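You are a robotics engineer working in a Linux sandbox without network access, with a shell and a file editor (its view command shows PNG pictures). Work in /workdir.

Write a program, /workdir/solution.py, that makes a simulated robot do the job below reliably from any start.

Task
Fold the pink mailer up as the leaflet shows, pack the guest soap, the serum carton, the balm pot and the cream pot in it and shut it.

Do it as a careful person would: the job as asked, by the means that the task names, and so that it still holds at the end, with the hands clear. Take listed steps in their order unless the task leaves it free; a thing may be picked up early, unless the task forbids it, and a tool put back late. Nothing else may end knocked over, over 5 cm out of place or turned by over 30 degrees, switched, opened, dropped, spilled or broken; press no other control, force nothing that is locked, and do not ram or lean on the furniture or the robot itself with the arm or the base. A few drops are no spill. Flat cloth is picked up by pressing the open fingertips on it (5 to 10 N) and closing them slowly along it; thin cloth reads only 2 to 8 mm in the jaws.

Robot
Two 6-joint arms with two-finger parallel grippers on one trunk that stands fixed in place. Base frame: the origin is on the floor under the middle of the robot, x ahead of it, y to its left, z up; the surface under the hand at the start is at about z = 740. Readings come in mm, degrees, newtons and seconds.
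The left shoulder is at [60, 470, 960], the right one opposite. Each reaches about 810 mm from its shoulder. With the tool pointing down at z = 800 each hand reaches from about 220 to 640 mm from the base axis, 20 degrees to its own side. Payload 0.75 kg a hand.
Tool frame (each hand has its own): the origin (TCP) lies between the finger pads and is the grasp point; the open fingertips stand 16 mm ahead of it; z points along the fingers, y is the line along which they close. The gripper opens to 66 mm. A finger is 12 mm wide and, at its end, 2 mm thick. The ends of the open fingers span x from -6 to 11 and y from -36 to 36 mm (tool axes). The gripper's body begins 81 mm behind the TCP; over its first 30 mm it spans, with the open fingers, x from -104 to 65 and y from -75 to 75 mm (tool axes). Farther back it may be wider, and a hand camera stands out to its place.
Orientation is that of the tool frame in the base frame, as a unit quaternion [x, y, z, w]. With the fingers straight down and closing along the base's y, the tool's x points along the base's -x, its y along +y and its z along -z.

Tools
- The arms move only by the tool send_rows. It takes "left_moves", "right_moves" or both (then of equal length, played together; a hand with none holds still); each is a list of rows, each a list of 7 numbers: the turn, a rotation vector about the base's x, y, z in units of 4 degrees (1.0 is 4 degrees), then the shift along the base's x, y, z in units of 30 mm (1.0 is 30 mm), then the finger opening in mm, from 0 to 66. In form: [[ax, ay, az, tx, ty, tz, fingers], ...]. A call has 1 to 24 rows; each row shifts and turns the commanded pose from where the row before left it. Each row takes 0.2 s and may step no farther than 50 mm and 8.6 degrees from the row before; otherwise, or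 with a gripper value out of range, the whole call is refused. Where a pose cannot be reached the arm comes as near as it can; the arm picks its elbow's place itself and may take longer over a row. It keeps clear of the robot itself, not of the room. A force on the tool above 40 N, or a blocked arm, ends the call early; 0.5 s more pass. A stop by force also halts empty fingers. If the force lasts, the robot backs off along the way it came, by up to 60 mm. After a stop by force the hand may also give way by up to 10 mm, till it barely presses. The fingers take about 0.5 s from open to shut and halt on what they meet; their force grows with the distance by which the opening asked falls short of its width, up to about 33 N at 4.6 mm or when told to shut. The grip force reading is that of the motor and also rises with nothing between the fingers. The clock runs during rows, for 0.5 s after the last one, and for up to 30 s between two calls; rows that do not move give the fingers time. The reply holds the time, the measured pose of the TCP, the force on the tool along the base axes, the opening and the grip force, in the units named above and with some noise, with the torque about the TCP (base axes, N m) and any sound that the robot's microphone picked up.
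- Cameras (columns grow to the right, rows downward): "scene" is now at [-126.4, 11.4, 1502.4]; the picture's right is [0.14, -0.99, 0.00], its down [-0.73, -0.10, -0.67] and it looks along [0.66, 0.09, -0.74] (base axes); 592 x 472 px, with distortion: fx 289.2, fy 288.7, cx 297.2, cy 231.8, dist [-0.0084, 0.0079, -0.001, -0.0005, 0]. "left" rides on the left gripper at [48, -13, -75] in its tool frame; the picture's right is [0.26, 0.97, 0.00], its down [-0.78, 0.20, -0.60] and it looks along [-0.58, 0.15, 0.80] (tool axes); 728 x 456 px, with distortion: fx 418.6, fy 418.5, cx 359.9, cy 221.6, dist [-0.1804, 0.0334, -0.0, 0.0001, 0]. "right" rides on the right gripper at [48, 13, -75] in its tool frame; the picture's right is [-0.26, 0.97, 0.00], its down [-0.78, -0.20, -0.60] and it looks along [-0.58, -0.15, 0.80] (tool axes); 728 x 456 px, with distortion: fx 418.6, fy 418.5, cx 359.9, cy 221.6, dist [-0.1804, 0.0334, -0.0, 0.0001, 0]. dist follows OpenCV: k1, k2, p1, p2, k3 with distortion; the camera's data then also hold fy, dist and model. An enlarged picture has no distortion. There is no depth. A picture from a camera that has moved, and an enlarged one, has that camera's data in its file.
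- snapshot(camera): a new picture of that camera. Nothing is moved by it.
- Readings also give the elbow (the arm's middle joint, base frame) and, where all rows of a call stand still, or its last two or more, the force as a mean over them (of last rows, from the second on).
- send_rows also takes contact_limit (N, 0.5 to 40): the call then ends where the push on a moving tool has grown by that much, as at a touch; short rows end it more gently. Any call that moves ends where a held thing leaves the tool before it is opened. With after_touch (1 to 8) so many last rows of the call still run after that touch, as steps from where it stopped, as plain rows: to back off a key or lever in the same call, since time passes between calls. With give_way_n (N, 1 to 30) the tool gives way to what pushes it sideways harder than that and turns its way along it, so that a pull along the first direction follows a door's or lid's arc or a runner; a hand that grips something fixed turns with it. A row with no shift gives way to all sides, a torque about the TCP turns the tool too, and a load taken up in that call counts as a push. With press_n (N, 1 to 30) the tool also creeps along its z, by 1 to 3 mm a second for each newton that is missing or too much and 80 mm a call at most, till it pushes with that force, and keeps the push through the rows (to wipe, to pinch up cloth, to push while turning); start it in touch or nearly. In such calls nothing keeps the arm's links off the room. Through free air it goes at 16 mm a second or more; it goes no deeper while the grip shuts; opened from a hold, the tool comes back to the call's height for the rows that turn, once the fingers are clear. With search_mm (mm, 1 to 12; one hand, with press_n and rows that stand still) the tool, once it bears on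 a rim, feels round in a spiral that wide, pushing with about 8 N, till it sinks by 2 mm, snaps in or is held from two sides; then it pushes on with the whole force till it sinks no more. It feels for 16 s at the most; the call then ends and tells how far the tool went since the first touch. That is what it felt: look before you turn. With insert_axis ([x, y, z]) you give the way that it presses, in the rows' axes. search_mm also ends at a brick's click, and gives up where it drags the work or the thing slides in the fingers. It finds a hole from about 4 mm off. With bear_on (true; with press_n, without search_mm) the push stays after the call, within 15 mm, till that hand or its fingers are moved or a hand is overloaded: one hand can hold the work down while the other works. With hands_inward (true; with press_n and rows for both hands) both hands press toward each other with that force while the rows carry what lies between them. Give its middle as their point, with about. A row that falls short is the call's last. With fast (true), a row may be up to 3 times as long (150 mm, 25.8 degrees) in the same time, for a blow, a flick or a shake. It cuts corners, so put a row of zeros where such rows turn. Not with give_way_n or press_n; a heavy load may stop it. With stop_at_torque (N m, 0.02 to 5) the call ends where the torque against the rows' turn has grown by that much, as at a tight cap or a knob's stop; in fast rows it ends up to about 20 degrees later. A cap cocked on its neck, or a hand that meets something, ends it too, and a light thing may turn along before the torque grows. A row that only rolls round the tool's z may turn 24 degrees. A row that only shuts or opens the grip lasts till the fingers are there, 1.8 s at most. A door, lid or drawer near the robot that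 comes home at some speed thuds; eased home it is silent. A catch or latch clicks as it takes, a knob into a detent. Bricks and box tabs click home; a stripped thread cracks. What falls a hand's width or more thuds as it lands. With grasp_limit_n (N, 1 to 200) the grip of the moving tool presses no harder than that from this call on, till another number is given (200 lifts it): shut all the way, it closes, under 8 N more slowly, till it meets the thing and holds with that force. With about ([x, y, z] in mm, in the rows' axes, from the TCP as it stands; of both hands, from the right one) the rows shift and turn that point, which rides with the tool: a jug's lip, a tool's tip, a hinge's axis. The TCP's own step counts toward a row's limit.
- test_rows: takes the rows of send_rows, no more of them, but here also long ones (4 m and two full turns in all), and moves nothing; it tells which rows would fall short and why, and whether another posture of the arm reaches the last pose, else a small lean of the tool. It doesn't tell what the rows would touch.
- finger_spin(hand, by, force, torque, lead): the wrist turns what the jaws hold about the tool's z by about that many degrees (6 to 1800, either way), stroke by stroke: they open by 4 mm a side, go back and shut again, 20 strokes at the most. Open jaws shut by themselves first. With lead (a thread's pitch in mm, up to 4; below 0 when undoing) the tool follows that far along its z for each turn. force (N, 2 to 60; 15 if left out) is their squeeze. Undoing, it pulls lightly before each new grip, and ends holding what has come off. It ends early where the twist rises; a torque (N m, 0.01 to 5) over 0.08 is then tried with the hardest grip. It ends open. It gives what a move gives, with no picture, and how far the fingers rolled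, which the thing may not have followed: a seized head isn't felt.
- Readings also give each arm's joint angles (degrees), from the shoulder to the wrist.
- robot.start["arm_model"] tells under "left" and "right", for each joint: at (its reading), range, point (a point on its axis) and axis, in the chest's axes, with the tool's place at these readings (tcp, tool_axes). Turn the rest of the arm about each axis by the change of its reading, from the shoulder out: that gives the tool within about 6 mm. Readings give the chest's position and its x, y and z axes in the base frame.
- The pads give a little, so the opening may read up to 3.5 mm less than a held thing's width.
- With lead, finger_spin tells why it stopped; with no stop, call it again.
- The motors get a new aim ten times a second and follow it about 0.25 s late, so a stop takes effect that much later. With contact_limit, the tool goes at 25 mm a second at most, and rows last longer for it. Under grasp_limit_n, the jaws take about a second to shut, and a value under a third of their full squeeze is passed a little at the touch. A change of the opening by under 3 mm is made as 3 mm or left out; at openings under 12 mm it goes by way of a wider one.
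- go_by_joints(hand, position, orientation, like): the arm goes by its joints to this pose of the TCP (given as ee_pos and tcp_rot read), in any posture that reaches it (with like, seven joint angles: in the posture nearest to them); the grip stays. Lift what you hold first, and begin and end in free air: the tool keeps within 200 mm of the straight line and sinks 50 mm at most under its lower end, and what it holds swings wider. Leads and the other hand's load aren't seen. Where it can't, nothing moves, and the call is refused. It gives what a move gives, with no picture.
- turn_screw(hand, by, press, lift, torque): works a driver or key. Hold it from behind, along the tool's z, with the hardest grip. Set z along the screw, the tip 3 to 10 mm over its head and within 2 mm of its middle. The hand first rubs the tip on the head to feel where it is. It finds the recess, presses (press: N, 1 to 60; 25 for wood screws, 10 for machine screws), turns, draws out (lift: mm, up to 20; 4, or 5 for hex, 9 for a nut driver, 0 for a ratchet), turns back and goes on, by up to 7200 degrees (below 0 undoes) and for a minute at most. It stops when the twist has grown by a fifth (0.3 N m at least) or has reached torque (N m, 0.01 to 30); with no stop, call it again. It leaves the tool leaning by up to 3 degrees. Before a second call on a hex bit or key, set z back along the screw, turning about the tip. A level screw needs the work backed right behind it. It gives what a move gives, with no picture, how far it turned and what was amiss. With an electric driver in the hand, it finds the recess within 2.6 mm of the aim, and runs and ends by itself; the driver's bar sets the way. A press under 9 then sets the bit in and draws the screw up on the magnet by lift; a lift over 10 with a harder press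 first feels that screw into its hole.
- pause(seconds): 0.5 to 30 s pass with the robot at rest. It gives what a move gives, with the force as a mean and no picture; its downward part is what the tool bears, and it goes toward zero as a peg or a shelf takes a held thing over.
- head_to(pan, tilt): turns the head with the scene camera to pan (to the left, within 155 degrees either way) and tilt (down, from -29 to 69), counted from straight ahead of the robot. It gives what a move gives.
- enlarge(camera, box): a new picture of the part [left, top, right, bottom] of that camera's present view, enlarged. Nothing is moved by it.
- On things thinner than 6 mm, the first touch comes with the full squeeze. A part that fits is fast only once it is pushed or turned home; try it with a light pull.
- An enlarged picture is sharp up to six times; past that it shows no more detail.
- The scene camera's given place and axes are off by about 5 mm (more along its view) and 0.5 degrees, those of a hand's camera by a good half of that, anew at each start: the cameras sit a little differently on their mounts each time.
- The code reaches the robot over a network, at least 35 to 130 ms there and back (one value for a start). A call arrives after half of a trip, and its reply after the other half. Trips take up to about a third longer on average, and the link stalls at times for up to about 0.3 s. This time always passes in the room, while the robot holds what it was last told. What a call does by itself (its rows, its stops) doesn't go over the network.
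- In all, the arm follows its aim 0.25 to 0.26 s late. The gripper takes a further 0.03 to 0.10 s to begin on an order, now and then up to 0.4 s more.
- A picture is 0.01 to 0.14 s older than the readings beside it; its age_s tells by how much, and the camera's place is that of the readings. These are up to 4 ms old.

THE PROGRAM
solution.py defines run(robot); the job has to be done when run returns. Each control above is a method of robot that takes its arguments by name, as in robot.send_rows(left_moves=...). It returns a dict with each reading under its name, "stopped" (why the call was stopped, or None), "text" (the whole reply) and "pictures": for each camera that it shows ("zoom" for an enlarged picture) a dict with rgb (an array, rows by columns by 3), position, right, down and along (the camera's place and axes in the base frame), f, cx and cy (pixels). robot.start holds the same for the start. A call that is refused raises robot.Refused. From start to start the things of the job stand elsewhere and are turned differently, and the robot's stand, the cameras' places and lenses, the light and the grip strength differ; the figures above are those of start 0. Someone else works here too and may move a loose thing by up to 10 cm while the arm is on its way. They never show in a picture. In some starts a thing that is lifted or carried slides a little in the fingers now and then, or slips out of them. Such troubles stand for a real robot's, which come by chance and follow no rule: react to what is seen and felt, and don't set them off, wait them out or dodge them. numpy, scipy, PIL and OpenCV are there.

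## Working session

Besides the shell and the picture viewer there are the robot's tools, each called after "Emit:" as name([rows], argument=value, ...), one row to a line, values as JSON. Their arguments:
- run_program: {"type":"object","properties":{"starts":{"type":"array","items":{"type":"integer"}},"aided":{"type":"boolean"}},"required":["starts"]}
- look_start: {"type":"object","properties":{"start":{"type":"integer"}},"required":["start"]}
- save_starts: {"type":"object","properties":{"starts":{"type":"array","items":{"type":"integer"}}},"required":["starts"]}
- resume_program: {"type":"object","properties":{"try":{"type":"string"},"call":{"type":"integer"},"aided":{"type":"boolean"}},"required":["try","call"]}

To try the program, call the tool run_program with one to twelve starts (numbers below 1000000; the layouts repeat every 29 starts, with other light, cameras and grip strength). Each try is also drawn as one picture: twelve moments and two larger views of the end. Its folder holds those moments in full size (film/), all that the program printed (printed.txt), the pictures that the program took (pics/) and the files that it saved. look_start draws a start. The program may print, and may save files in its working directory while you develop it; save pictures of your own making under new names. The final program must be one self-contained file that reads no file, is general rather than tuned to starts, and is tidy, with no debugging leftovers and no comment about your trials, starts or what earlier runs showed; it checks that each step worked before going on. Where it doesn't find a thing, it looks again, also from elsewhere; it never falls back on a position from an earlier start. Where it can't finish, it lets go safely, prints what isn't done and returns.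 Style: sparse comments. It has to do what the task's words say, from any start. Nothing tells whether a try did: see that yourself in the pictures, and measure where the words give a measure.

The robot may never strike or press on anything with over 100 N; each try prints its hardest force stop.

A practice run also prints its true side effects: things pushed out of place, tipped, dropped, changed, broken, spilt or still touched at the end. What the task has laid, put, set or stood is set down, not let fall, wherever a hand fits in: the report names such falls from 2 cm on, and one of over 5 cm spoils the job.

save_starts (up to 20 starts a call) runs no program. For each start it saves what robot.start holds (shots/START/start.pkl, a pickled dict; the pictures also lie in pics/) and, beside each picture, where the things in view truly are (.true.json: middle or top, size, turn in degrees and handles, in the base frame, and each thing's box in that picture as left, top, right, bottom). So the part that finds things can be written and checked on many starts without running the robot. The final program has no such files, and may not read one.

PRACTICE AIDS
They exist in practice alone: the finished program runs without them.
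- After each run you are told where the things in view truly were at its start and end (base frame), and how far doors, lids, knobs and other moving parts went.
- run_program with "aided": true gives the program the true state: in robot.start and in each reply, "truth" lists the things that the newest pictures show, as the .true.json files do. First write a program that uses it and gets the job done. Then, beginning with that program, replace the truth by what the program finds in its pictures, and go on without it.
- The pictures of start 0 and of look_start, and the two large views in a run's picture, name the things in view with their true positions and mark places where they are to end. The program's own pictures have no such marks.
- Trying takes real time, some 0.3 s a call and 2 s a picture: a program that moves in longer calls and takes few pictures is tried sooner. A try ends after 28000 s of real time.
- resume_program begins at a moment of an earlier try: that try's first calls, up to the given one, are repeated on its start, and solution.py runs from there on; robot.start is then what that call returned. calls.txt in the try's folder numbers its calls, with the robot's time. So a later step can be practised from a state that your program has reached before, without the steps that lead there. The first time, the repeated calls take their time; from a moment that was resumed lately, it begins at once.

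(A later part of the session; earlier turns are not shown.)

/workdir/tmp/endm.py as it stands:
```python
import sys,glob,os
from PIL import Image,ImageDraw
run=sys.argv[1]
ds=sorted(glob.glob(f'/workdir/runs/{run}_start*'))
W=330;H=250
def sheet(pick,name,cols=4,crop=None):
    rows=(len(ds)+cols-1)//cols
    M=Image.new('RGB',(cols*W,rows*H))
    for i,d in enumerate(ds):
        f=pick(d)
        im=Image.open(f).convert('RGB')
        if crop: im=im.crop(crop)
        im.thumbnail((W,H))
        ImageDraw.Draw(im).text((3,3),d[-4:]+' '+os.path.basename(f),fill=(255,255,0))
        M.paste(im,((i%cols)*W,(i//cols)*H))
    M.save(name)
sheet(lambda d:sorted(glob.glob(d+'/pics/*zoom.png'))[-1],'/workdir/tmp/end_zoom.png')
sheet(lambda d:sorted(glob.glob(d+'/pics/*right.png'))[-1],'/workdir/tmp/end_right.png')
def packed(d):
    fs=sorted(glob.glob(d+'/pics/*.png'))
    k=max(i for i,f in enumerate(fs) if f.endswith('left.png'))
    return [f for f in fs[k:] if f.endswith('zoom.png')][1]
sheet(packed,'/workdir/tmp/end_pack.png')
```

Emit:
run_program(starts=[2058,2087,2036,2037,2038,2039,2040,2041,2042,2043,2044,2045])

```text
start 2058: the program ran to its end; ended at 982 s after 540 calls; force stops 0; side effects: none; picture: runs/109_start2058/film.png
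truly, at the start (base frame, mm): pink mailer middle [437.0, -247.0, 741.0], turned -103.0 degrees; guest soap middle [567.0, 224.0, 758.0], turned 166.0 degrees; pink mailer inside top [441.0, -248.0, 743.0], turned -103.0 degrees; serum carton middle [455.0, 157.0, 759.0], turned 157.0 degrees; balm pot middle [478.0, 250.0, 757.0], turned 172.0 degrees; cream pot middle [541.0, 132.0, 759.0], turned 150.0 degrees; pink mailer left front ear middle [382.0, -116.0, 741.0], turned to -0.0 degrees (shut 90.0, open 0.0); sample board middle [510.0, 192.0, 744.0], turned 162.0 degrees; pink mailer front wall middle [354.0, -228.0, 741.0], turned to 0.0 degrees (shut 90.0, open 0.0); pink mailer left outer wall middle [465.0, -128.0, 741.0], turned to -0.0 degrees (shut 90.0, open 0.0); pink mailer left wall top middle [473.0, -97.0, 741.0], turned to 0.0 degrees (shut 90.0, open 0.0); pink mailer left inner wall middle [480.0, -66.0, 741.0], turned to 0.0 degrees (shut 90.0, open 0.0); pink mailer right front ear middle [329.0, -340.0, 741.0], turned to -0.0 degrees (shut 90.0, open 0.0); pink mailer left back ear middle [546.0, -155.0, 741.0], turned to 0.0 degrees (shut 90.0, open 0.0); pink mailer back wall middle [521.0, -267.0, 741.0], turned to -0.0 degrees (shut 90.0, open 0.0); pink mailer right outer wall middle [409.0, -367.0, 741.0], turned to -0.0 degrees (shut 90.0, open 0.0)
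truly, at the end (base frame, mm): pink mailer middle [404.0, -16.0, 741.0], turned -97.0 degrees; guest soap middle [395.0, -65.0, 753.0], turned 170.0 degrees; pink mailer inside top [408.0, -16.0, 743.0], turned -97.0 degrees; cream pot middle [385.0, -11.0, 754.0], turned 115.0 degrees; orange cloth middle [494.0, -724.0, 765.0], its own corners [[580.0, -698.0, 745.0], [562.0, -768.0, 745.0], [528.0, -765.0, 750.0], [433.0, -640.0, 745.0]], 26% lying open; pink mailer right wall top middle [393.0, -105.0, 799.0], turned to 94.1 degrees (shut 90.0, open 0.0); sample board middle [510.0, 192.0, 744.0], turned 162.0 degrees
truly, parts that move: pink mailer left front ear turns from 90 (shut) to 0 (open) degrees: -0 at the start, -69.6 to 167.8 on the way, 89.5 at the end; pink mailer front wall turns from 90 (shut) to 0 (open) degrees: 0 at the start, 0 to 158.5 on the way, 89.2 at the end; pink mailer left outer wall turns from 90 (shut) to 0 (open) degrees: -0 at the start, -0.1 to 90.4 on the way, 89.5 at the end; pink mailer left wall top turns from 90 (shut) to 0 (open) degrees: 0 at the start, 0 to 99 on the way, 93.4 at the end; pink mailer left inner wall turns from 90 (shut) to 0 (open) degrees: 0 at the start, 0 to 110.6 on the way, 85.9 at the end; pink mailer right front ear turns from 90 (shut) to 0 (open) degrees: -0 at the start, -69.6 to 156.2 on the way, 89.5 at the end; pink mailer left back ear turns from 90 (shut) to 0 (open) degrees: 0 at the start, -52.8 to 172 on the way, 89.5 at the end; pink mailer back wall turns from 90 (shut) to 0 (open) degrees: -0 at the start, -0 to 156.3 on the way, 91.2 at the end

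start 2087: the program ran to its end; ended at 1022 s after 557 calls; force stops 0; side effects: none; picture: runs/109_start2087/film.png
truly, at the start (base frame, mm): pink mailer middle [437.0, -247.0, 741.0], turned -103.0 degrees; guest soap middle [567.0, 224.0, 758.0], turned 166.0 degrees; pink mailer inside top [441.0, -248.0, 743.0], turned -103.0 degrees; serum carton middle [455.0, 157.0, 759.0], turned 157.0 degrees; balm pot middle [478.0, 250.0, 757.0], turned 172.0 degrees; cream pot middle [541.0, 132.0, 759.0], turned 150.0 degrees; sample board middle [510.0, 192.0, 744.0], turned 162.0 degrees; pink mailer left front ear middle [382.0, -116.0, 741.0], turned to -0.0 degrees (shut 90.0, open 0.0); pink mailer front wall middle [354.0, -228.0, 741.0], turned to 0.0 degrees (shut 90.0, open 0.0); pink mailer left outer wall middle [465.0, -128.0, 741.0], turned to -0.0 degrees (shut 90.0, open 0.0); pink mailer left wall top middle [473.0, -97.0, 741.0], turned to 0.0 degrees (shut 90.0, open 0.0); pink mailer right front ear middle [329.0, -340.0, 741.0], turned to -0.0 degrees (shut 90.0, open 0.0); pink mailer left inner wall middle [480.0, -66.0, 741.0], turned to 0.0 degrees (shut 90.0, open 0.0); pink mailer right outer wall middle [409.0, -367.0, 741.0], turned to -0.0 degrees (shut 90.0, open 0.0); pink mailer left back ear middle [546.0, -155.0, 741.0], turned to 0.0 degrees (shut 90.0, open 0.0); pink mailer back wall middle [521.0, -267.0, 741.0], turned to -0.0 degrees (shut 90.0, open 0.0)
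truly, at the end (base frame, mm): pink mailer middle [404.0, -14.0, 741.0], turned -97.0 degrees; pink mailer inside top [408.0, -14.0, 743.0], turned -97.0 degrees; cream pot middle [385.0, -6.0, 754.0], turned 118.0 degrees; orange cloth middle [494.0, -724.0, 765.0], its own corners [[580.0, -698.0, 745.0], [562.0, -768.0, 745.0], [528.0, -765.0, 750.0], [433.0, -640.0, 745.0]], 26% lying open; pink mailer right wall top middle [394.0, -103.0, 799.0], turned to 93.2 degrees (shut 90.0, open 0.0); sample board middle [510.0, 192.0, 744.0], turned 162.0 degrees
truly, parts that move: pink mailer left front ear turns from 90 (shut) to 0 (open) degrees: -0 at the start, -71.4 to 168.5 on the way, 89.5 at the end; pink mailer front wall turns from 90 (shut) to 0 (open) degrees: 0 at the start, 0 to 159.1 on the way, 89.4 at the end; pink mailer left outer wall turns from 90 (shut) to 0 (open) degrees: -0 at the start, -0.1 to 90.5 on the way, 89.5 at the end; pink mailer left wall top turns from 90 (shut) to 0 (open) degrees: 0 at the start, 0 to 98.8 on the way, 93.4 at the end; pink mailer right front ear turns from 90 (shut) to 0 (open) degrees: -0 at the start, -71.4 to 157.7 on the way, 89.5 at the end; pink mailer left inner wall turns from 90 (shut) to 0 (open) degrees: 0 at the start, 0 to 108.9 on the way, 85.9 at the end; pink mailer right outer wall turns from 90 (shut) to 0 (open) degrees: -0 at the start, -0 to 90.5 on the way, 89.5 at the end; pink mailer left back ear turns from 90 (shut) to 0 (open) degrees: 0 at the start, -56.8 to 172 on the way, 89.5 at the end

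start 2036: the program ran to its end; ended at 975 s after 514 calls; force stops 0; side effects: none; picture: runs/109_start2036/film.png
truly, at the start (base frame, mm): pink mailer middle [320.0, -144.0, 741.0], turned -104.0 degrees; guest soap middle [327.0, 274.0, 758.0], turned -34.0 degrees; pink mailer inside top [324.0, -145.0, 743.0], turned -104.0 degrees; serum carton middle [455.0, 299.0, 759.0], turned -43.0 degrees; balm pot middle [402.0, 219.0, 757.0], turned -28.0 degrees; cream pot middle [383.0, 352.0, 759.0], turned -50.0 degrees; sample board middle [392.0, 285.0, 744.0], turned -38.0 degrees; pink mailer left front ear middle [266.0, -12.0, 741.0], turned to -0.0 degrees (shut 90.0, open 0.0); pink mailer left outer wall middle [349.0, -25.0, 741.0], turned to -0.0 degrees (shut 90.0, open 0.0); pink mailer left wall top middle [357.0, 7.0, 741.0], turned to 0.0 degrees (shut 90.0, open 0.0); pink mailer left inner wall middle [364.0, 38.0, 741.0], turned to 0.0 degrees (shut 90.0, open 0.0); pink mailer front wall middle [237.0, -123.0, 741.0], turned to 0.0 degrees (shut 90.0, open 0.0); pink mailer left back ear middle [429.0, -52.0, 741.0], turned to 0.0 degrees (shut 90.0, open 0.0); mailer leaflet middle [650.0, 275.0, 873.0], turned -90.0 degrees; pink mailer back wall middle [403.0, -164.0, 741.0], turned to -0.0 degrees (shut 90.0, open 0.0); pink mailer left lid wing middle [510.0, -84.0, 741.0], turned to 0.0 degrees (shut 90.0, open 0.0)
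truly, at the end (base frame, mm): pink mailer middle [352.0, -8.0, 741.0], turned -99.0 degrees; guest soap middle [335.0, -57.0, 753.0], turned 168.0 degrees; cream pot middle [330.0, -2.0, 754.0], turned -93.0 degrees; orange cloth middle [344.0, -573.0, 765.0], its own corners [[430.0, -548.0, 745.0], [412.0, -618.0, 745.0], [378.0, -615.0, 750.0], [283.0, -490.0, 745.0]], 26% lying open; cloth tray middle [360.0, -575.0, 752.0], turned -90.0 degrees; sample board middle [392.0, 285.0, 744.0], turned -38.0 degrees; mailer leaflet middle [650.0, 275.0, 873.0], turned -90.0 degrees; pink mailer right wall top middle [338.0, -98.0, 799.0], turned to 94.2 degrees (shut 90.0, open 0.0); pink mailer right outer wall middle [338.0, -101.0, 771.0], turned to 89.5 degrees (shut 90.0, open 0.0)
truly, parts that move: pink mailer left front ear turns from 90 (shut) to 0 (open) degrees: -0 at the start, -72 to 172 on the way, 89.5 at the end; pink mailer left outer wall turns from 90 (shut) to 0 (open) degrees: -0 at the start, -0.1 to 90.5 on the way, 89.5 at the end; pink mailer left wall top turns from 90 (shut) to 0 (open) degrees: 0 at the start, 0 to 99.2 on the way, 93.9 at the end; pink mailer left inner wall turns from 90 (shut) to 0 (open) degrees: 0 at the start, 0 to 111 on the way, 85.4 at the end; pink mailer front wall turns from 90 (shut) to 0 (open) degrees: 0 at the start, 0 to 159.2 on the way, 89.3 at the end; pink mailer left back ear turns from 90 (shut) to 0 (open) degrees: 0 at the start, -54.5 to 172 on the way, 89.5 at the end; pink mailer back wall turns from 90 (shut) to 0 (open) degrees: -0 at the start, -0 to 156.7 on the way, 90.9 at the end; pink mailer left lid wing turns from 90 (shut) to 0 (open) degrees: 0 at the start, 0 to 172 on the way,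 94.5 at the end

start 2037: the program ran to its end; ended at 1008 s after 569 calls; force stops 0; side effects: none; picture: runs/109_start2037/film.png
truly, at the start (base frame, mm): pink mailer middle [313.0, -15.0, 741.0], turned -106.0 degrees; guest soap middle [340.0, 302.0, 758.0], turned 77.0 degrees; pink mailer inside top [317.0, -16.0, 743.0], turned -106.0 degrees; serum carton middle [271.0, 413.0, 759.0], turned 68.0 degrees; balm pot middle [365.0, 391.0, 757.0], turned 83.0 degrees; cream pot middle [247.0, 326.0, 759.0], turned 61.0 degrees; pink mailer left front ear middle [264.0, 119.0, 741.0], turned to -0.0 degrees (shut 90.0, open 0.0); pink mailer front wall middle [231.0, 9.0, 741.0], turned to 0.0 degrees (shut 90.0, open 0.0); pink mailer left outer wall middle [347.0, 103.0, 741.0], turned to -0.0 degrees (shut 90.0, open 0.0); pink mailer left wall top middle [356.0, 134.0, 741.0], turned to 0.0 degrees (shut 90.0, open 0.0); pink mailer left inner wall middle [365.0, 165.0, 741.0], turned to 0.0 degrees (shut 90.0, open 0.0); pink mailer left back ear middle [426.0, 72.0, 741.0], turned to 0.0 degrees (shut 90.0, open 0.0); pink mailer back wall middle [395.0, -39.0, 741.0], turned to -0.0 degrees (shut 90.0, open 0.0); sample board middle [307.0, 358.0, 744.0], turned 73.0 degrees; pink mailer right front ear middle [200.0, -102.0, 741.0], turned to -0.0 degrees (shut 90.0, open 0.0); mailer leaflet middle [591.0, 363.0, 873.0], turned -91.0 degrees
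truly, at the end (base frame, mm): pink mailer middle [347.0, -15.0, 741.0], turned -98.0 degrees; cream pot middle [327.0, -3.0, 762.0], turned -8.0 degrees; orange cloth middle [290.0, -479.0, 765.0], its own corners [[376.0, -454.0, 745.0], [357.0, -524.0, 745.0], [323.0, -521.0, 750.0], [230.0, -395.0, 745.0]], 26% lying open; cloth tray middle [305.0, -481.0, 752.0], turned -90.0 degrees; sample board middle [307.0, 359.0, 744.0], turned 73.0 degrees; mailer leaflet middle [591.0, 363.0, 873.0], turned -91.0 degrees; pink mailer right wall top middle [335.0, -104.0, 799.0], turned to 93.3 degrees (shut 90.0, open 0.0); pink mailer right outer wall middle [334.0, -107.0, 771.0], turned to 89.5 degrees (shut 90.0, open 0.0)
truly, parts that move: pink mailer left front ear turns from 90 (shut) to 0 (open) degrees: -0 at the start, -71.6 to 172 on the way, 89.5 at the end; pink mailer front wall turns from 90 (shut) to 0 (open) degrees: 0 at the start, 0 to 159.2 on the way, 89.3 at the end; pink mailer left outer wall turns from 90 (shut) to 0 (open) degrees: -0 at the start, -0 to 90.5 on the way, 89.5 at the end; pink mailer left wall top turns from 90 (shut) to 0 (open) degrees: 0 at the start, 0 to 98.8 on the way, 94 at the end; pink mailer left inner wall turns from 90 (shut) to 0 (open) degrees: 0 at the start, 0 to 110.2 on the way, 85.2 at the end; pink mailer left back ear turns from 90 (shut) to 0 (open) degrees: 0 at the start, -51 to 172 on the way, 89.5 at the end; pink mailer back wall turns from 90 (shut) to 0 (open) degrees: -0 at the start, -0 to 155.8 on the way, 91 at the end; pink mailer right front ear turns from 90 (shut) to 0 (open) degrees: -0 at the start, -71.6 to 154.8 on the way, 89.5 at the end

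start 2038: the program ran to its end; ended at 1052 s after 550 calls; force stops 0; side effects: none; picture: runs/109_start2038/film.png
truly, at the start (base frame, mm): pink mailer middle [256.0, -89.0, 741.0], turned -73.0 degrees; guest soap middle [362.0, 343.0, 758.0], turned 150.0 degrees; pink mailer inside top [260.0, -88.0, 743.0], turned -73.0 degrees; serum carton middle [235.0, 309.0, 759.0], turned 141.0 degrees; balm pot middle [283.0, 392.0, 757.0], turned 156.0 degrees; cream pot middle [311.0, 261.0, 759.0], turned 134.0 degrees; pink mailer left back ear middle [303.0, 46.0, 741.0], turned to 0.0 degrees (shut 90.0, open 0.0); pink mailer left outer wall middle [220.0, 28.0, 741.0], turned to -0.0 degrees (shut 90.0, open 0.0); pink mailer left wall top middle [211.0, 59.0, 741.0], turned to 0.0 degrees (shut 90.0, open 0.0); pink mailer back wall middle [338.0, -64.0, 741.0], turned to -0.0 degrees (shut 90.0, open 0.0); pink mailer left lid wing middle [389.0, 60.0, 741.0], turned to 0.0 degrees (shut 90.0, open 0.0); pink mailer left inner wall middle [201.0, 89.0, 741.0], turned to 0.0 degrees (shut 90.0, open 0.0); pink mailer lid middle [418.0, -39.0, 741.0], turned to -0.0 degrees (shut 90.0, open 0.0); pink mailer front wall middle [175.0, -114.0, 741.0], turned to 0.0 degrees (shut 90.0, open 0.0); sample board middle [298.0, 327.0, 744.0], turned 146.0 degrees; pink mailer tuck flap middle [495.0, -15.0, 741.0], turned to -0.0 degrees (shut 90.0, open 0.0)
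truly, at the end (base frame, mm): pink mailer middle [354.0, -6.0, 741.0], turned -99.0 degrees; cream pot middle [334.0, 4.0, 754.0], turned -54.0 degrees; orange cloth middle [294.0, -523.0, 765.0], its own corners [[380.0, -498.0, 745.0], [362.0, -568.0, 745.0], [328.0, -565.0, 750.0], [233.0, -440.0, 745.0]], 26% lying open; cloth tray middle [310.0, -525.0, 752.0], turned -90.0 degrees; sample board middle [298.0, 327.0, 744.0], turned 146.0 degrees; mailer leaflet middle [599.0, 301.0, 873.0], turned -89.0 degrees; pink mailer right wall top middle [341.0, -95.0, 799.0], turned to 94.7 degrees (shut 90.0, open 0.0)
truly, parts that move: pink mailer left back ear turns from 90 (shut) to 0 (open) degrees: 0 at the start, -52.6 to 172 on the way, 89.5 at the end; pink mailer left outer wall turns from 90 (shut) to 0 (open) degrees: -0 at the start, -0.1 to 90.5 on the way, 89.5 at the end; pink mailer left wall top turns from 90 (shut) to 0 (open) degrees: 0 at the start, 0 to 99.2 on the way, 93.5 at the end; pink mailer back wall turns from 90 (shut) to 0 (open) degrees: -0 at the start, -0 to 156.1 on the way, 90.9 at the end; pink mailer left lid wing turns from 90 (shut) to 0 (open) degrees: 0 at the start, 0 to 172 on the way, 94.6 at the end; pink mailer left inner wall turns from 90 (shut) to 0 (open) degrees: 0 at the start, 0 to 111.4 on the way, 85.7 at the end; pink mailer lid turns from 90 (shut) to 0 (open) degrees: -0 at the start, -5.6 to 91.5 on the way, 91.5 at the end; pink mailer front wall turns from 90 (shut) to 0 (open) degrees: 0 at the start, 0 to 158.6 on the way, 89.3 at the end

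start 2039: the program ran to its end; ended at 974 s after 506 calls; force stops 0; side effects: none; picture: runs/109_start2039/film.png
truly, at the start (base frame, mm): pink mailer middle [356.0, -55.0, 741.0], turned -103.0 degrees; guest soap middle [429.0, 332.0, 758.0], turned 93.0 degrees; pink mailer inside top [360.0, -55.0, 743.0], turned -103.0 degrees; serum carton middle [332.0, 420.0, 759.0], turned 84.0 degrees; balm pot middle [428.0, 425.0, 757.0], turned 99.0 degrees; cream pot middle [333.0, 330.0, 759.0], turned 77.0 degrees; pink mailer left front ear middle [299.0, 76.0, 741.0], turned to -0.0 degrees (shut 90.0, open 0.0); pink mailer front wall middle [273.0, -36.0, 741.0], turned to 0.0 degrees (shut 90.0, open 0.0); pink mailer left outer wall middle [383.0, 65.0, 741.0], turned to -0.0 degrees (shut 90.0, open 0.0); pink mailer left wall top middle [390.0, 97.0, 741.0], turned to 0.0 degrees (shut 90.0, open 0.0); sample board middle [381.0, 377.0, 744.0], turned 89.0 degrees; pink mailer left inner wall middle [397.0, 128.0, 741.0], turned to 0.0 degrees (shut 90.0, open 0.0); pink mailer left back ear middle [463.0, 39.0, 741.0], turned to 0.0 degrees (shut 90.0, open 0.0); pink mailer right front ear middle [249.0, -148.0, 741.0], turned to -0.0 degrees (shut 90.0, open 0.0); pink mailer back wall middle [440.0, -73.0, 741.0], turned to -0.0 degrees (shut 90.0, open 0.0); pink mailer right outer wall middle [329.0, -174.0, 741.0], turned to -0.0 degrees (shut 90.0, open 0.0)
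truly, at the end (base frame, mm): pink mailer middle [350.0, -14.0, 741.0], turned -99.0 degrees; cream pot middle [328.0, -5.0, 754.0], turned -110.0 degrees; orange cloth middle [394.0, -523.0, 765.0], its own corners [[480.0, -498.0, 745.0], [462.0, -568.0, 745.0], [428.0, -565.0, 750.0], [333.0, -440.0, 745.0]], 26% lying open; sample board middle [381.0, 377.0, 744.0], turned 89.0 degrees; cloth tray middle [410.0, -525.0, 752.0], turned -90.0 degrees; mailer leaflet middle [668.0, 307.0, 873.0], turned -86.0 degrees; pink mailer right wall top middle [337.0, -103.0, 799.0], turned to 93.7 degrees (shut 90.0, open 0.0); pink mailer right outer wall middle [336.0, -106.0, 771.0], turned to 89.5 degrees (shut 90.0, open 0.0)
truly, parts that move: pink mailer left front ear turns from 90 (shut) to 0 (open) degrees: -0 at the start, -70.7 to 172 on the way, 89.5 at the end; pink mailer front wall turns from 90 (shut) to 0 (open) degrees: 0 at the start, 0 to 158.8 on the way, 89.3 at the end; pink mailer left outer wall turns from 90 (shut) to 0 (open) degrees: -0 at the start, -0 to 90.5 on the way, 89.5 at the end; pink mailer left wall top turns from 90 (shut) to 0 (open) degrees: 0 at the start, 0 to 99 on the way, 93.6 at the end; pink mailer left inner wall turns from 90 (shut) to 0 (open) degrees: 0 at the start, 0 to 111 on the way, 85.7 at the end; pink mailer left back ear turns from 90 (shut) to 0 (open) degrees: 0 at the start, -56.4 to 171.2 on the way, 89.5 at the end; pink mailer right front ear turns from 90 (shut) to 0 (open) degrees: -0 at the start, -70.7 to 159.3 on the way, 89.5 at the end; pink mailer back wall turns from 90 (shut) to 0 (open) degrees: -0 at the start, -0 to 157.3 on the way, 91 at the end

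start 2040: the program ran to its end; ended at 1041 s after 580 calls; force stops 0; side effects: none; picture: runs/109_start2040/film.png
truly, at the start (base frame, mm): pink mailer middle [440.0, -250.0, 741.0], turned -117.0 degrees; guest soap middle [552.0, 170.0, 758.0], turned 97.0 degrees; pink mailer inside top [443.0, -251.0, 743.0], turned -117.0 degrees; serum carton middle [450.0, 252.0, 759.0], turned 88.0 degrees; balm pot middle [545.0, 263.0, 757.0], turned 103.0 degrees; cream pot middle [456.0, 162.0, 759.0], turned 81.0 degrees; sample board middle [502.0, 212.0, 744.0], turned 93.0 degrees; pink mailer front wall middle [364.0, -212.0, 741.0], turned to 0.0 degrees (shut 90.0, open 0.0); pink mailer left front ear middle [416.0, -109.0, 741.0], turned to -0.0 degrees (shut 90.0, open 0.0); pink mailer left outer wall middle [495.0, -140.0, 741.0], turned to -0.0 degrees (shut 90.0, open 0.0); pink mailer right front ear middle [313.0, -315.0, 741.0], turned to -0.0 degrees (shut 90.0, open 0.0); pink mailer left wall top middle [509.0, -111.0, 741.0], turned to 0.0 degrees (shut 90.0, open 0.0); pink mailer left inner wall middle [523.0, -83.0, 741.0], turned to 0.0 degrees (shut 90.0, open 0.0); pink mailer right outer wall middle [385.0, -359.0, 741.0], turned to -0.0 degrees (shut 90.0, open 0.0); pink mailer back wall middle [516.0, -288.0, 741.0], turned to -0.0 degrees (shut 90.0, open 0.0); pink mailer left back ear middle [566.0, -185.0, 741.0], turned to 0.0 degrees (shut 90.0, open 0.0)
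truly, at the end (base frame, mm): pink mailer middle [348.0, -18.0, 741.0], turned -100.0 degrees; guest soap middle [335.0, -65.0, 753.0], turned 167.0 degrees; balm pot middle [377.0, -14.0, 752.0], turned 113.0 degrees; cream pot middle [325.0, -9.0, 754.0], turned 40.0 degrees; orange cloth middle [444.0, -674.0, 765.0], its own corners [[530.0, -648.0, 745.0], [512.0, -718.0, 745.0], [478.0, -715.0, 750.0], [383.0, -590.0, 745.0]], 26% lying open; cloth tray middle [460.0, -675.0, 752.0], turned -90.0 degrees; pink mailer right wall top middle [333.0, -107.0, 799.0], turned to 93.3 degrees (shut 90.0, open 0.0); sample board middle [502.0, 212.0, 744.0], turned 93.0 degrees; pink mailer right outer wall middle [332.0, -110.0, 771.0], turned to 89.5 degrees (shut 90.0, open 0.0)
truly, parts that move: pink mailer front wall turns from 90 (shut) to 0 (open) degrees: 0 at the start, 0 to 159.2 on the way, 89.3 at the end; pink mailer left front ear turns from 90 (shut) to 0 (open) degrees: -0 at the start, -71.6 to 172 on the way, 89.5 at the end; pink mailer left outer wall turns from 90 (shut) to 0 (open) degrees: -0 at the start, -0 to 90.5 on the way, 89.5 at the end; pink mailer right front ear turns from 90 (shut) to 0 (open) degrees: -0 at the start, -71.6 to 156.5 on the way, 89.5 at the end; pink mailer left wall top turns from 90 (shut) to 0 (open) degrees: 0 at the start, 0 to 98.7 on the way, 93.2 at the end; pink mailer left inner wall turns from 90 (shut) to 0 (open) degrees: 0 at the start, 0 to 111.9 on the way, 86.1 at the end; pink mailer right outer wall turns from 90 (shut) to 0 (open) degrees: -0 at the start, -0 to 90.5 on the way, 89.5 at the end; pink mailer back wall turns from 90 (shut) to 0 (open) degrees: -0 at the start, -0 to 155.3 on the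 way, 90.9 at the end

start 2041: the program ran to its end; ended at 1059 s after 572 calls; force stops 0; side effects: none; picture: runs/109_start2041/film.png
truly, at the start (base frame, mm): pink mailer middle [330.0, -57.0, 741.0], turned -98.0 degrees; guest soap middle [335.0, 347.0, 758.0], turned 1.0 degrees; pink mailer inside top [334.0, -58.0, 743.0], turned -98.0 degrees; serum carton middle [428.0, 440.0, 759.0], turned -8.0 degrees; balm pot middle [428.0, 344.0, 757.0], turned 7.0 degrees; cream pot middle [338.0, 443.0, 759.0], turned -15.0 degrees; pink mailer left front ear middle [262.0, 67.0, 741.0], turned to -0.0 degrees (shut 90.0, open 0.0); pink mailer left outer wall middle [347.0, 64.0, 741.0], turned to -0.0 degrees (shut 90.0, open 0.0); pink mailer left wall top middle [351.0, 96.0, 741.0], turned to 0.0 degrees (shut 90.0, open 0.0); pink mailer front wall middle [246.0, -46.0, 741.0], turned to 0.0 degrees (shut 90.0, open 0.0); pink mailer left inner wall middle [355.0, 128.0, 741.0], turned to 0.0 degrees (shut 90.0, open 0.0); pink mailer left back ear middle [429.0, 45.0, 741.0], turned to 0.0 degrees (shut 90.0, open 0.0); pink mailer back wall middle [415.0, -69.0, 741.0], turned to -0.0 degrees (shut 90.0, open 0.0); pink mailer right front ear middle [232.0, -160.0, 741.0], turned to -0.0 degrees (shut 90.0, open 0.0); pink mailer right outer wall middle [314.0, -179.0, 741.0], turned to -0.0 degrees (shut 90.0, open 0.0); pink mailer left lid wing middle [513.0, 23.0, 741.0], turned to 0.0 degrees (shut 90.0, open 0.0)
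truly, at the end (base frame, mm): pink mailer middle [358.0, -13.0, 741.0], turned -100.0 degrees; cream pot middle [334.0, -4.0, 754.0], turned -63.0 degrees; orange cloth middle [344.0, -523.0, 765.0], its own corners [[430.0, -498.0, 745.0], [412.0, -568.0, 745.0], [378.0, -565.0, 750.0], [283.0, -440.0, 745.0]], 26% lying open; sample board middle [383.0, 393.0, 744.0], turned -3.0 degrees; cloth tray middle [360.0, -525.0, 752.0], turned -90.0 degrees; mailer leaflet middle [653.0, 302.0, 873.0], turned -91.0 degrees; pink mailer right wall top middle [343.0, -102.0, 799.0], turned to 94.5 degrees (shut 90.0, open 0.0); pink mailer right outer wall middle [342.0, -105.0, 771.0], turned to 89.5 degrees (shut 90.0, open 0.0)
truly, parts that move: pink mailer left front ear turns from 90 (shut) to 0 (open) degrees: -0 at the start, -68.5 to 172 on the way, 89.5 at the end; pink mailer left outer wall turns from 90 (shut) to 0 (open) degrees: -0 at the start, -0.1 to 90.4 on the way, 89.5 at the end; pink mailer left wall top turns from 90 (shut) to 0 (open) degrees: 0 at the start, 0 to 98.4 on the way, 93.1 at the end; pink mailer front wall turns from 90 (shut) to 0 (open) degrees: 0 at the start, 0 to 158.3 on the way, 89.3 at the end; pink mailer left inner wall turns from 90 (shut) to 0 (open) degrees: 0 at the start, 0 to 110.6 on the way, 86.2 at the end; pink mailer left back ear turns from 90 (shut) to 0 (open) degrees: 0 at the start, -56.5 to 172 on the way, 89.5 at the end; pink mailer back wall turns from 90 (shut) to 0 (open) degrees: -0 at the start, -0 to 157.3 on the way, 91 at the end; pink mailer right front ear turns from 90 (shut) to 0 (open) degrees: -0 at the start, -68.5 to 155.2 on the way, 89.5 at the end

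start 2042: the program ran to its end; ended at 976 s after 526 calls; force stops 0; side effects: none; picture: runs/109_start2042/film.png
truly, at the start (base frame, mm): pink mailer middle [277.0, -18.0, 741.0], turned -76.0 degrees; guest soap middle [265.0, 372.0, 758.0], turned -35.0 degrees; pink mailer inside top [281.0, -17.0, 743.0], turned -76.0 degrees; serum carton middle [394.0, 393.0, 759.0], turned -44.0 degrees; balm pot middle [338.0, 315.0, 757.0], turned -29.0 degrees; cream pot middle [323.0, 448.0, 759.0], turned -51.0 degrees; pink mailer back wall middle [360.0, 3.0, 741.0], turned to -0.0 degrees (shut 90.0, open 0.0); pink mailer left outer wall middle [247.0, 101.0, 741.0], turned to -0.0 degrees (shut 90.0, open 0.0); pink mailer left back ear middle [330.0, 114.0, 741.0], turned to 0.0 degrees (shut 90.0, open 0.0); pink mailer front wall middle [194.0, -39.0, 741.0], turned to 0.0 degrees (shut 90.0, open 0.0); pink mailer left wall top middle [238.0, 132.0, 741.0], turned to 0.0 degrees (shut 90.0, open 0.0); pink mailer lid middle [441.0, 24.0, 741.0], turned to -0.0 degrees (shut 90.0, open 0.0); pink mailer right outer wall middle [307.0, -137.0, 741.0], turned to -0.0 degrees (shut 90.0, open 0.0); pink mailer left inner wall middle [231.0, 163.0, 741.0], turned to 0.0 degrees (shut 90.0, open 0.0); pink mailer right back ear middle [387.0, -108.0, 741.0], turned to 0.0 degrees (shut 90.0, open 0.0); pink mailer left lid wing middle [416.0, 124.0, 741.0], turned to 0.0 degrees (shut 90.0, open 0.0)
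truly, at the end (base frame, mm): pink mailer middle [353.0, -3.0, 741.0], turned -97.0 degrees; cream pot middle [334.0, 5.0, 754.0], turned -94.0 degrees; orange cloth middle [293.0, -474.0, 765.0], its own corners [[379.0, -449.0, 745.0], [361.0, -519.0, 745.0], [327.0, -516.0, 750.0], [233.0, -391.0, 745.0]], 26% lying open; cloth tray middle [309.0, -476.0, 752.0], turned -90.0 degrees; sample board middle [330.0, 381.0, 744.0], turned -39.0 degrees; mailer leaflet middle [583.0, 370.0, 873.0], turned -91.0 degrees; pink mailer right wall top middle [341.0, -93.0, 799.0], turned to 94.1 degrees (shut 90.0, open 0.0)
truly, parts that move: pink mailer back wall turns from 90 (shut) to 0 (open) degrees: -0 at the start, -0 to 156.7 on the way, 90.9 at the end; pink mailer left outer wall turns from 90 (shut) to 0 (open) degrees: -0 at the start, -0.1 to 90.5 on the way, 89.5 at the end; pink mailer left back ear turns from 90 (shut) to 0 (open) degrees: 0 at the start, -54.4 to 172 on the way, 89.5 at the end; pink mailer front wall turns from 90 (shut) to 0 (open) degrees: 0 at the start, 0 to 159.2 on the way, 89.3 at the end; pink mailer left wall top turns from 90 (shut) to 0 (open) degrees: 0 at the start, -0.8 to 99 on the way, 94.1 at the end; pink mailer lid turns from 90 (shut) to 0 (open) degrees: -0 at the start, -5.7 to 91.5 on the way, 91.5 at the end; pink mailer right outer wall turns from 90 (shut) to 0 (open) degrees: -0 at the start, -0.1 to 90.4 on the way, 89.5 at the end; pink mailer left inner wall turns from 90 (shut) to 0 (open) degrees: 0 at the start, 0 to 110.3 on the way, 85.2 at the end

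start 2043: the program ran to its end; ended at 965 s after 496 calls; force stops 0; side effects: none; picture: runs/109_start2043/film.png
truly, at the start (base frame, mm): pink mailer middle [333.0, -95.0, 741.0], turned -110.0 degrees; guest soap middle [337.0, 444.0, 758.0], turned -153.0 degrees; pink mailer inside top [337.0, -96.0, 743.0], turned -110.0 degrees; serum carton middle [296.0, 319.0, 759.0], turned -162.0 degrees; balm pot middle [252.0, 405.0, 757.0], turned -147.0 degrees; cream pot middle [378.0, 357.0, 759.0], turned -169.0 degrees; pink mailer left front ear middle [294.0, 42.0, 741.0], turned to -0.0 degrees (shut 90.0, open 0.0); pink mailer left outer wall middle [375.0, 20.0, 741.0], turned to -0.0 degrees (shut 90.0, open 0.0); pink mailer left wall top middle [387.0, 51.0, 741.0], turned to 0.0 degrees (shut 90.0, open 0.0); pink mailer front wall middle [253.0, -65.0, 741.0], turned to 0.0 degrees (shut 90.0, open 0.0); pink mailer left inner wall middle [397.0, 80.0, 741.0], turned to 0.0 degrees (shut 90.0, open 0.0); pink mailer left back ear middle [452.0, -16.0, 741.0], turned to 0.0 degrees (shut 90.0, open 0.0); sample board middle [315.0, 382.0, 744.0], turned -157.0 degrees; pink mailer back wall middle [414.0, -124.0, 741.0], turned to -0.0 degrees (shut 90.0, open 0.0); pink mailer right front ear middle [215.0, -174.0, 741.0], turned to -0.0 degrees (shut 90.0, open 0.0); pink mailer right outer wall middle [291.0, -210.0, 741.0], turned to -0.0 degrees (shut 90.0, open 0.0)
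truly, at the end (base frame, mm): pink mailer middle [356.0, -10.0, 741.0], turned -98.0 degrees; cream pot middle [333.0, -5.0, 754.0], turned -141.0 degrees; orange cloth middle [294.0, -523.0, 765.0], its own corners [[380.0, -498.0, 745.0], [362.0, -568.0, 745.0], [328.0, -565.0, 750.0], [233.0, -440.0, 745.0]], 26% lying open; sample board middle [315.0, 382.0, 744.0], turned -157.0 degrees; cloth tray middle [310.0, -525.0, 752.0], turned -90.0 degrees; mailer leaflet middle [595.0, 294.0, 873.0], turned -89.0 degrees; pink mailer right wall top middle [345.0, -99.0, 799.0], turned to 94.3 degrees (shut 90.0, open 0.0); pink mailer right outer wall middle [344.0, -102.0, 771.0], turned to 89.5 degrees (shut 90.0, open 0.0)
truly, parts that move: pink mailer left front ear turns from 90 (shut) to 0 (open) degrees: -0 at the start, -70.9 to 172 on the way, 89.5 at the end; pink mailer left outer wall turns from 90 (shut) to 0 (open) degrees: -0 at the start, -0.1 to 90.5 on the way, 89.5 at the end; pink mailer left wall top turns from 90 (shut) to 0 (open) degrees: 0 at the start, 0 to 99 on the way, 93.5 at the end; pink mailer front wall turns from 90 (shut) to 0 (open) degrees: 0 at the start, 0 to 159 on the way, 89.3 at the end; pink mailer left inner wall turns from 90 (shut) to 0 (open) degrees: 0 at the start, 0 to 111 on the way, 85.8 at the end; pink mailer left back ear turns from 90 (shut) to 0 (open) degrees: 0 at the start, -54.2 to 171.6 on the way, 89.5 at the end; pink mailer back wall turns from 90 (shut) to 0 (open) degrees: -0 at the start, -0 to 156.6 on the way, 90.9 at the end; pink mailer right front ear turns from 90 (shut) to 0 (open) degrees: -0 at the start, -70.9 to 158 on the way, 89.5 at the end

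start 2044: the program ran to its end; ended at 918 s after 502 calls; force stops 0; side effects: none; picture: runs/109_start2044/film.png
truly, at the start (base frame, mm): pink mailer middle [331.0, -92.0, 741.0], turned -65.0 degrees; guest soap middle [404.0, 449.0, 758.0], turned -139.0 degrees; pink mailer inside top [335.0, -90.0, 743.0], turned -65.0 degrees; serum carton middle [393.0, 319.0, 759.0], turned -148.0 degrees; balm pot middle [331.0, 392.0, 757.0], turned -133.0 degrees; cream pot middle [464.0, 374.0, 759.0], turned -155.0 degrees; pink mailer left outer wall middle [279.0, 19.0, 741.0], turned to -0.0 degrees (shut 90.0, open 0.0); pink mailer left wall top middle [266.0, 48.0, 741.0], turned to 0.0 degrees (shut 90.0, open 0.0); pink mailer left inner wall middle [252.0, 77.0, 741.0], turned to 0.0 degrees (shut 90.0, open 0.0); pink mailer left back ear middle [359.0, 47.0, 741.0], turned to 0.0 degrees (shut 90.0, open 0.0); pink mailer left front ear middle [206.0, -23.0, 741.0], turned to -0.0 degrees (shut 90.0, open 0.0); pink mailer back wall middle [409.0, -56.0, 741.0], turned to -0.0 degrees (shut 90.0, open 0.0); pink mailer front wall middle [254.0, -128.0, 741.0], turned to 0.0 degrees (shut 90.0, open 0.0); pink mailer left lid wing middle [442.0, 73.0, 741.0], turned to 0.0 degrees (shut 90.0, open 0.0); sample board middle [397.0, 384.0, 744.0], turned -143.0 degrees; pink mailer lid middle [485.0, -21.0, 741.0], turned to -0.0 degrees (shut 90.0, open 0.0)
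truly, at the end (base frame, mm): pink mailer middle [351.0, -14.0, 741.0], turned -97.0 degrees; cream pot middle [332.0, -4.0, 754.0], turned 164.0 degrees; orange cloth middle [394.0, -523.0, 765.0], its own corners [[480.0, -498.0, 745.0], [462.0, -568.0, 745.0], [428.0, -565.0, 750.0], [333.0, -440.0, 745.0]], 26% lying open; sample board middle [397.0, 384.0, 744.0], turned -143.0 degrees; cloth tray middle [410.0, -525.0, 752.0], turned -90.0 degrees; pink mailer right wall top middle [339.0, -103.0, 799.0], turned to 93.5 degrees (shut 90.0, open 0.0); pink mailer right outer wall middle [339.0, -107.0, 771.0], turned to 89.5 degrees (shut 90.0, open 0.0)
truly, parts that move: pink mailer left outer wall turns from 90 (shut) to 0 (open) degrees: -0 at the start, -0.1 to 90.5 on the way, 89.5 at the end; pink mailer left wall top turns from 90 (shut) to 0 (open) degrees: 0 at the start, 0 to 98.7 on the way, 93.6 at the end; pink mailer left inner wall turns from 90 (shut) to 0 (open) degrees: 0 at the start, 0 to 110.9 on the way, 85.7 at the end; pink mailer left back ear turns from 90 (shut) to 0 (open) degrees: 0 at the start, -55 to 172 on the way, 89.5 at the end; pink mailer left front ear turns from 90 (shut) to 0 (open) degrees: -0 at the start, -71.2 to 172 on the way, 89.5 at the end; pink mailer back wall turns from 90 (shut) to 0 (open) degrees: -0 at the start, -0 to 157 on the way, 91 at the end; pink mailer front wall turns from 90 (shut) to 0 (open) degrees: 0 at the start, 0 to 159.1 on the way, 89.3 at the end; pink mailer left lid wing turns from 90 (shut) to 0 (open) degrees: 0 at the start, 0 to 172 on the way, 94.2 at the end

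start 2045: the program ran to its end; ended at 1070 s after 578 calls; force stops 0; side effects: none; picture: runs/109_start2045/film.png
truly, at the start (base frame, mm): pink mailer middle [303.0, -82.0, 741.0], turned -95.0 degrees; guest soap middle [312.0, 438.0, 758.0], turned -104.0 degrees; pink mailer inside top [307.0, -82.0, 743.0], turned -95.0 degrees; serum carton middle [378.0, 325.0, 759.0], turned -113.0 degrees; balm pot middle [285.0, 349.0, 757.0], turned -98.0 degrees; cream pot middle [404.0, 411.0, 759.0], turned -120.0 degrees; pink mailer left outer wall middle [313.0, 40.0, 741.0], turned to -0.0 degrees (shut 90.0, open 0.0); pink mailer left wall top middle [316.0, 73.0, 741.0], turned to 0.0 degrees (shut 90.0, open 0.0); pink mailer left front ear middle [229.0, 40.0, 741.0], turned to -0.0 degrees (shut 90.0, open 0.0); pink mailer left inner wall middle [319.0, 104.0, 741.0], turned to 0.0 degrees (shut 90.0, open 0.0); pink mailer left back ear middle [397.0, 26.0, 741.0], turned to 0.0 degrees (shut 90.0, open 0.0); pink mailer front wall middle [218.0, -75.0, 741.0], turned to 0.0 degrees (shut 90.0, open 0.0); pink mailer back wall middle [388.0, -89.0, 741.0], turned to -0.0 degrees (shut 90.0, open 0.0); pink mailer left lid wing middle [482.0, 7.0, 741.0], turned to 0.0 degrees (shut 90.0, open 0.0); sample board middle [343.0, 380.0, 744.0], turned -108.0 degrees; pink mailer lid middle [472.0, -96.0, 741.0], turned to -0.0 degrees (shut 90.0, open 0.0)
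truly, at the end (base frame, mm): pink mailer middle [356.0, -17.0, 741.0], turned -98.0 degrees; cream pot middle [336.0, -8.0, 754.0], turned -161.0 degrees; orange cloth middle [294.0, -523.0, 765.0], its own corners [[380.0, -498.0, 745.0], [362.0, -568.0, 745.0], [328.0, -565.0, 750.0], [233.0, -440.0, 745.0]], 26% lying open; cloth tray middle [310.0, -525.0, 752.0], turned -90.0 degrees; sample board middle [343.0, 380.0, 744.0], turned -108.0 degrees; mailer leaflet middle [587.0, 317.0, 873.0], turned -89.0 degrees; pink mailer right wall top middle [343.0, -106.0, 799.0], turned to 93.3 degrees (shut 90.0, open 0.0); pink mailer right outer wall middle [343.0, -109.0, 771.0], turned to 89.5 degrees (shut 90.0, open 0.0); pink mailer right inner wall middle [344.0, -102.0, 771.0], turned to 86.0 degrees (shut 90.0, open 0.0)
truly, parts that move: pink mailer left outer wall turns from 90 (shut) to 0 (open) degrees: -0 at the start, -0 to 90.5 on the way, 89.5 at the end; pink mailer left wall top turns from 90 (shut) to 0 (open) degrees: 0 at the start, -0.2 to 97.7 on the way, 93.8 at the end; pink mailer left front ear turns from 90 (shut) to 0 (open) degrees: -0 at the start, -71.1 to 172 on the way, 89.5 at the end; pink mailer left inner wall turns from 90 (shut) to 0 (open) degrees: 0 at the start, -0.3 to 111.2 on the way, 85.5 at the end; pink mailer left back ear turns from 90 (shut) to 0 (open) degrees: 0 at the start, -50.7 to 170.5 on the way, 89.5 at the end; pink mailer front wall turns from 90 (shut) to 0 (open) degrees: 0 at the start, 0 to 159 on the way, 89.3 at the end; pink mailer back wall turns from 90 (shut) to 0 (open) degrees: -0 at the start, -0 to 155.7 on the way, 90.9 at the end; pink mailer left lid wing turns from 90 (shut) to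 0 (open) degrees: 0 at the start, 0 to 172 on the way, 94.8 at the end
```

```bash
cd /workdir; python3 tmp/endm.py 109; for d in runs/109_start*; do echo "${d: -4} [$(cat $d/printed.txt)] n=$(ls $d/pics | grep png | awk -F_ '$1>70' | sed '/left/,$d' | wc -l) $(ls $d/pics | grep png | awk -F_ '$1>400' | sed 's/.png//; s/_zoom/z/; s/_left/L/; s/_right/R/; s/_scene/S/' | tr '\n' ' ')"; done
```

```text
2036 [] n=38 406z 415z 420z 421z 425L 434z 446L 459z 473L 483z 494L 504z 515z 517z 518z 526z 534z 548z 551R 553z 563z 567R 
2037 [] n=40 402z 413z 422z 432z 441z 445z 446z 451L 460z 472L 482z 492L 503z 515L 534z 536z 537z 538z 541L 545L 550L 561z 573z 575z 576z 582z 591z 604z 607R 609z 620z 623R 
2038 [] n=46 415z 417z 427z 437z 448z 458z 462z 463z 467L 479z 489L 497z 511L 520z 532L 541z 553z 555z 556z 563z 571z 585z 588R 590z 603z 606R 
2039 [] n=38 402z 412z 416z 417z 421L 432z 441L 452z 464L 475z 487L 497z 507z 509z 510z 518z 527z 540z 543R 545z 556z 559R 
2040 [] n=46 404z 406z 422z 424z 435z 444z 454z 463z 467z 468z 474L 486z 497L 514z 516z 517z 523L 535z 546L 554z 564L 575z 583z 585z 586z 594z 602z 616z 619R 621z 631z 634R 
2041 [] n=42 401z 412z 414z 430z 432z 444z 454z 463z 473z 477z 478z 483L 493z 506L 517z 530L 541z 553L 564z 574z 576z 577z 584z 593z 606z 609R 611z 623z 626R 
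2042 [] n=41 401z 411z 420z 430z 434z 435z 439L 447z 461L 475z 486L 497z 508L 517z 527z 529z 530z 538z 546z 560z 563R 565z 576z 579R 
2043 [] n=37 402z 407z 408z 413L 421z 431L 442z 455L 465z 477L 490z 499z 501z 502z 508z 517z 530z 533R 535z 546z 549R 
2044 [] n=39 401z 411z 415z 416z 417z 420L 425L 435z 444L 454z 463L 472z 483L 492z 503z 505z 506z 514z 522z 536z 539R 541z 552z 555R 
2045 [] n=47 405z 414z 422z 433z 435z 452z 454z 465z 474z 484z 493z 497z 498z 501L 511z 520L 529z 542L 551z 564L 573z 581z 583z 584z 592z 600z 614z 617R 619z 629z 632R 
2058 [] n=42 405z 414z 424z 428z 429z 435L 443z 456L 464z 477L 486z 495L 499z 501z 505L 513z 524z 526z 527z 537z 545z 559z 562R 564z 578z 590z 593R 
2087 [] n=42 403z 413z 422z 432z 436z 437z 444L 453z 464L 475z 490L 500z 514L 523z 532z 534z 535z 545z 553z 561z 575z 578R 580z 596z 606z 609R 
```

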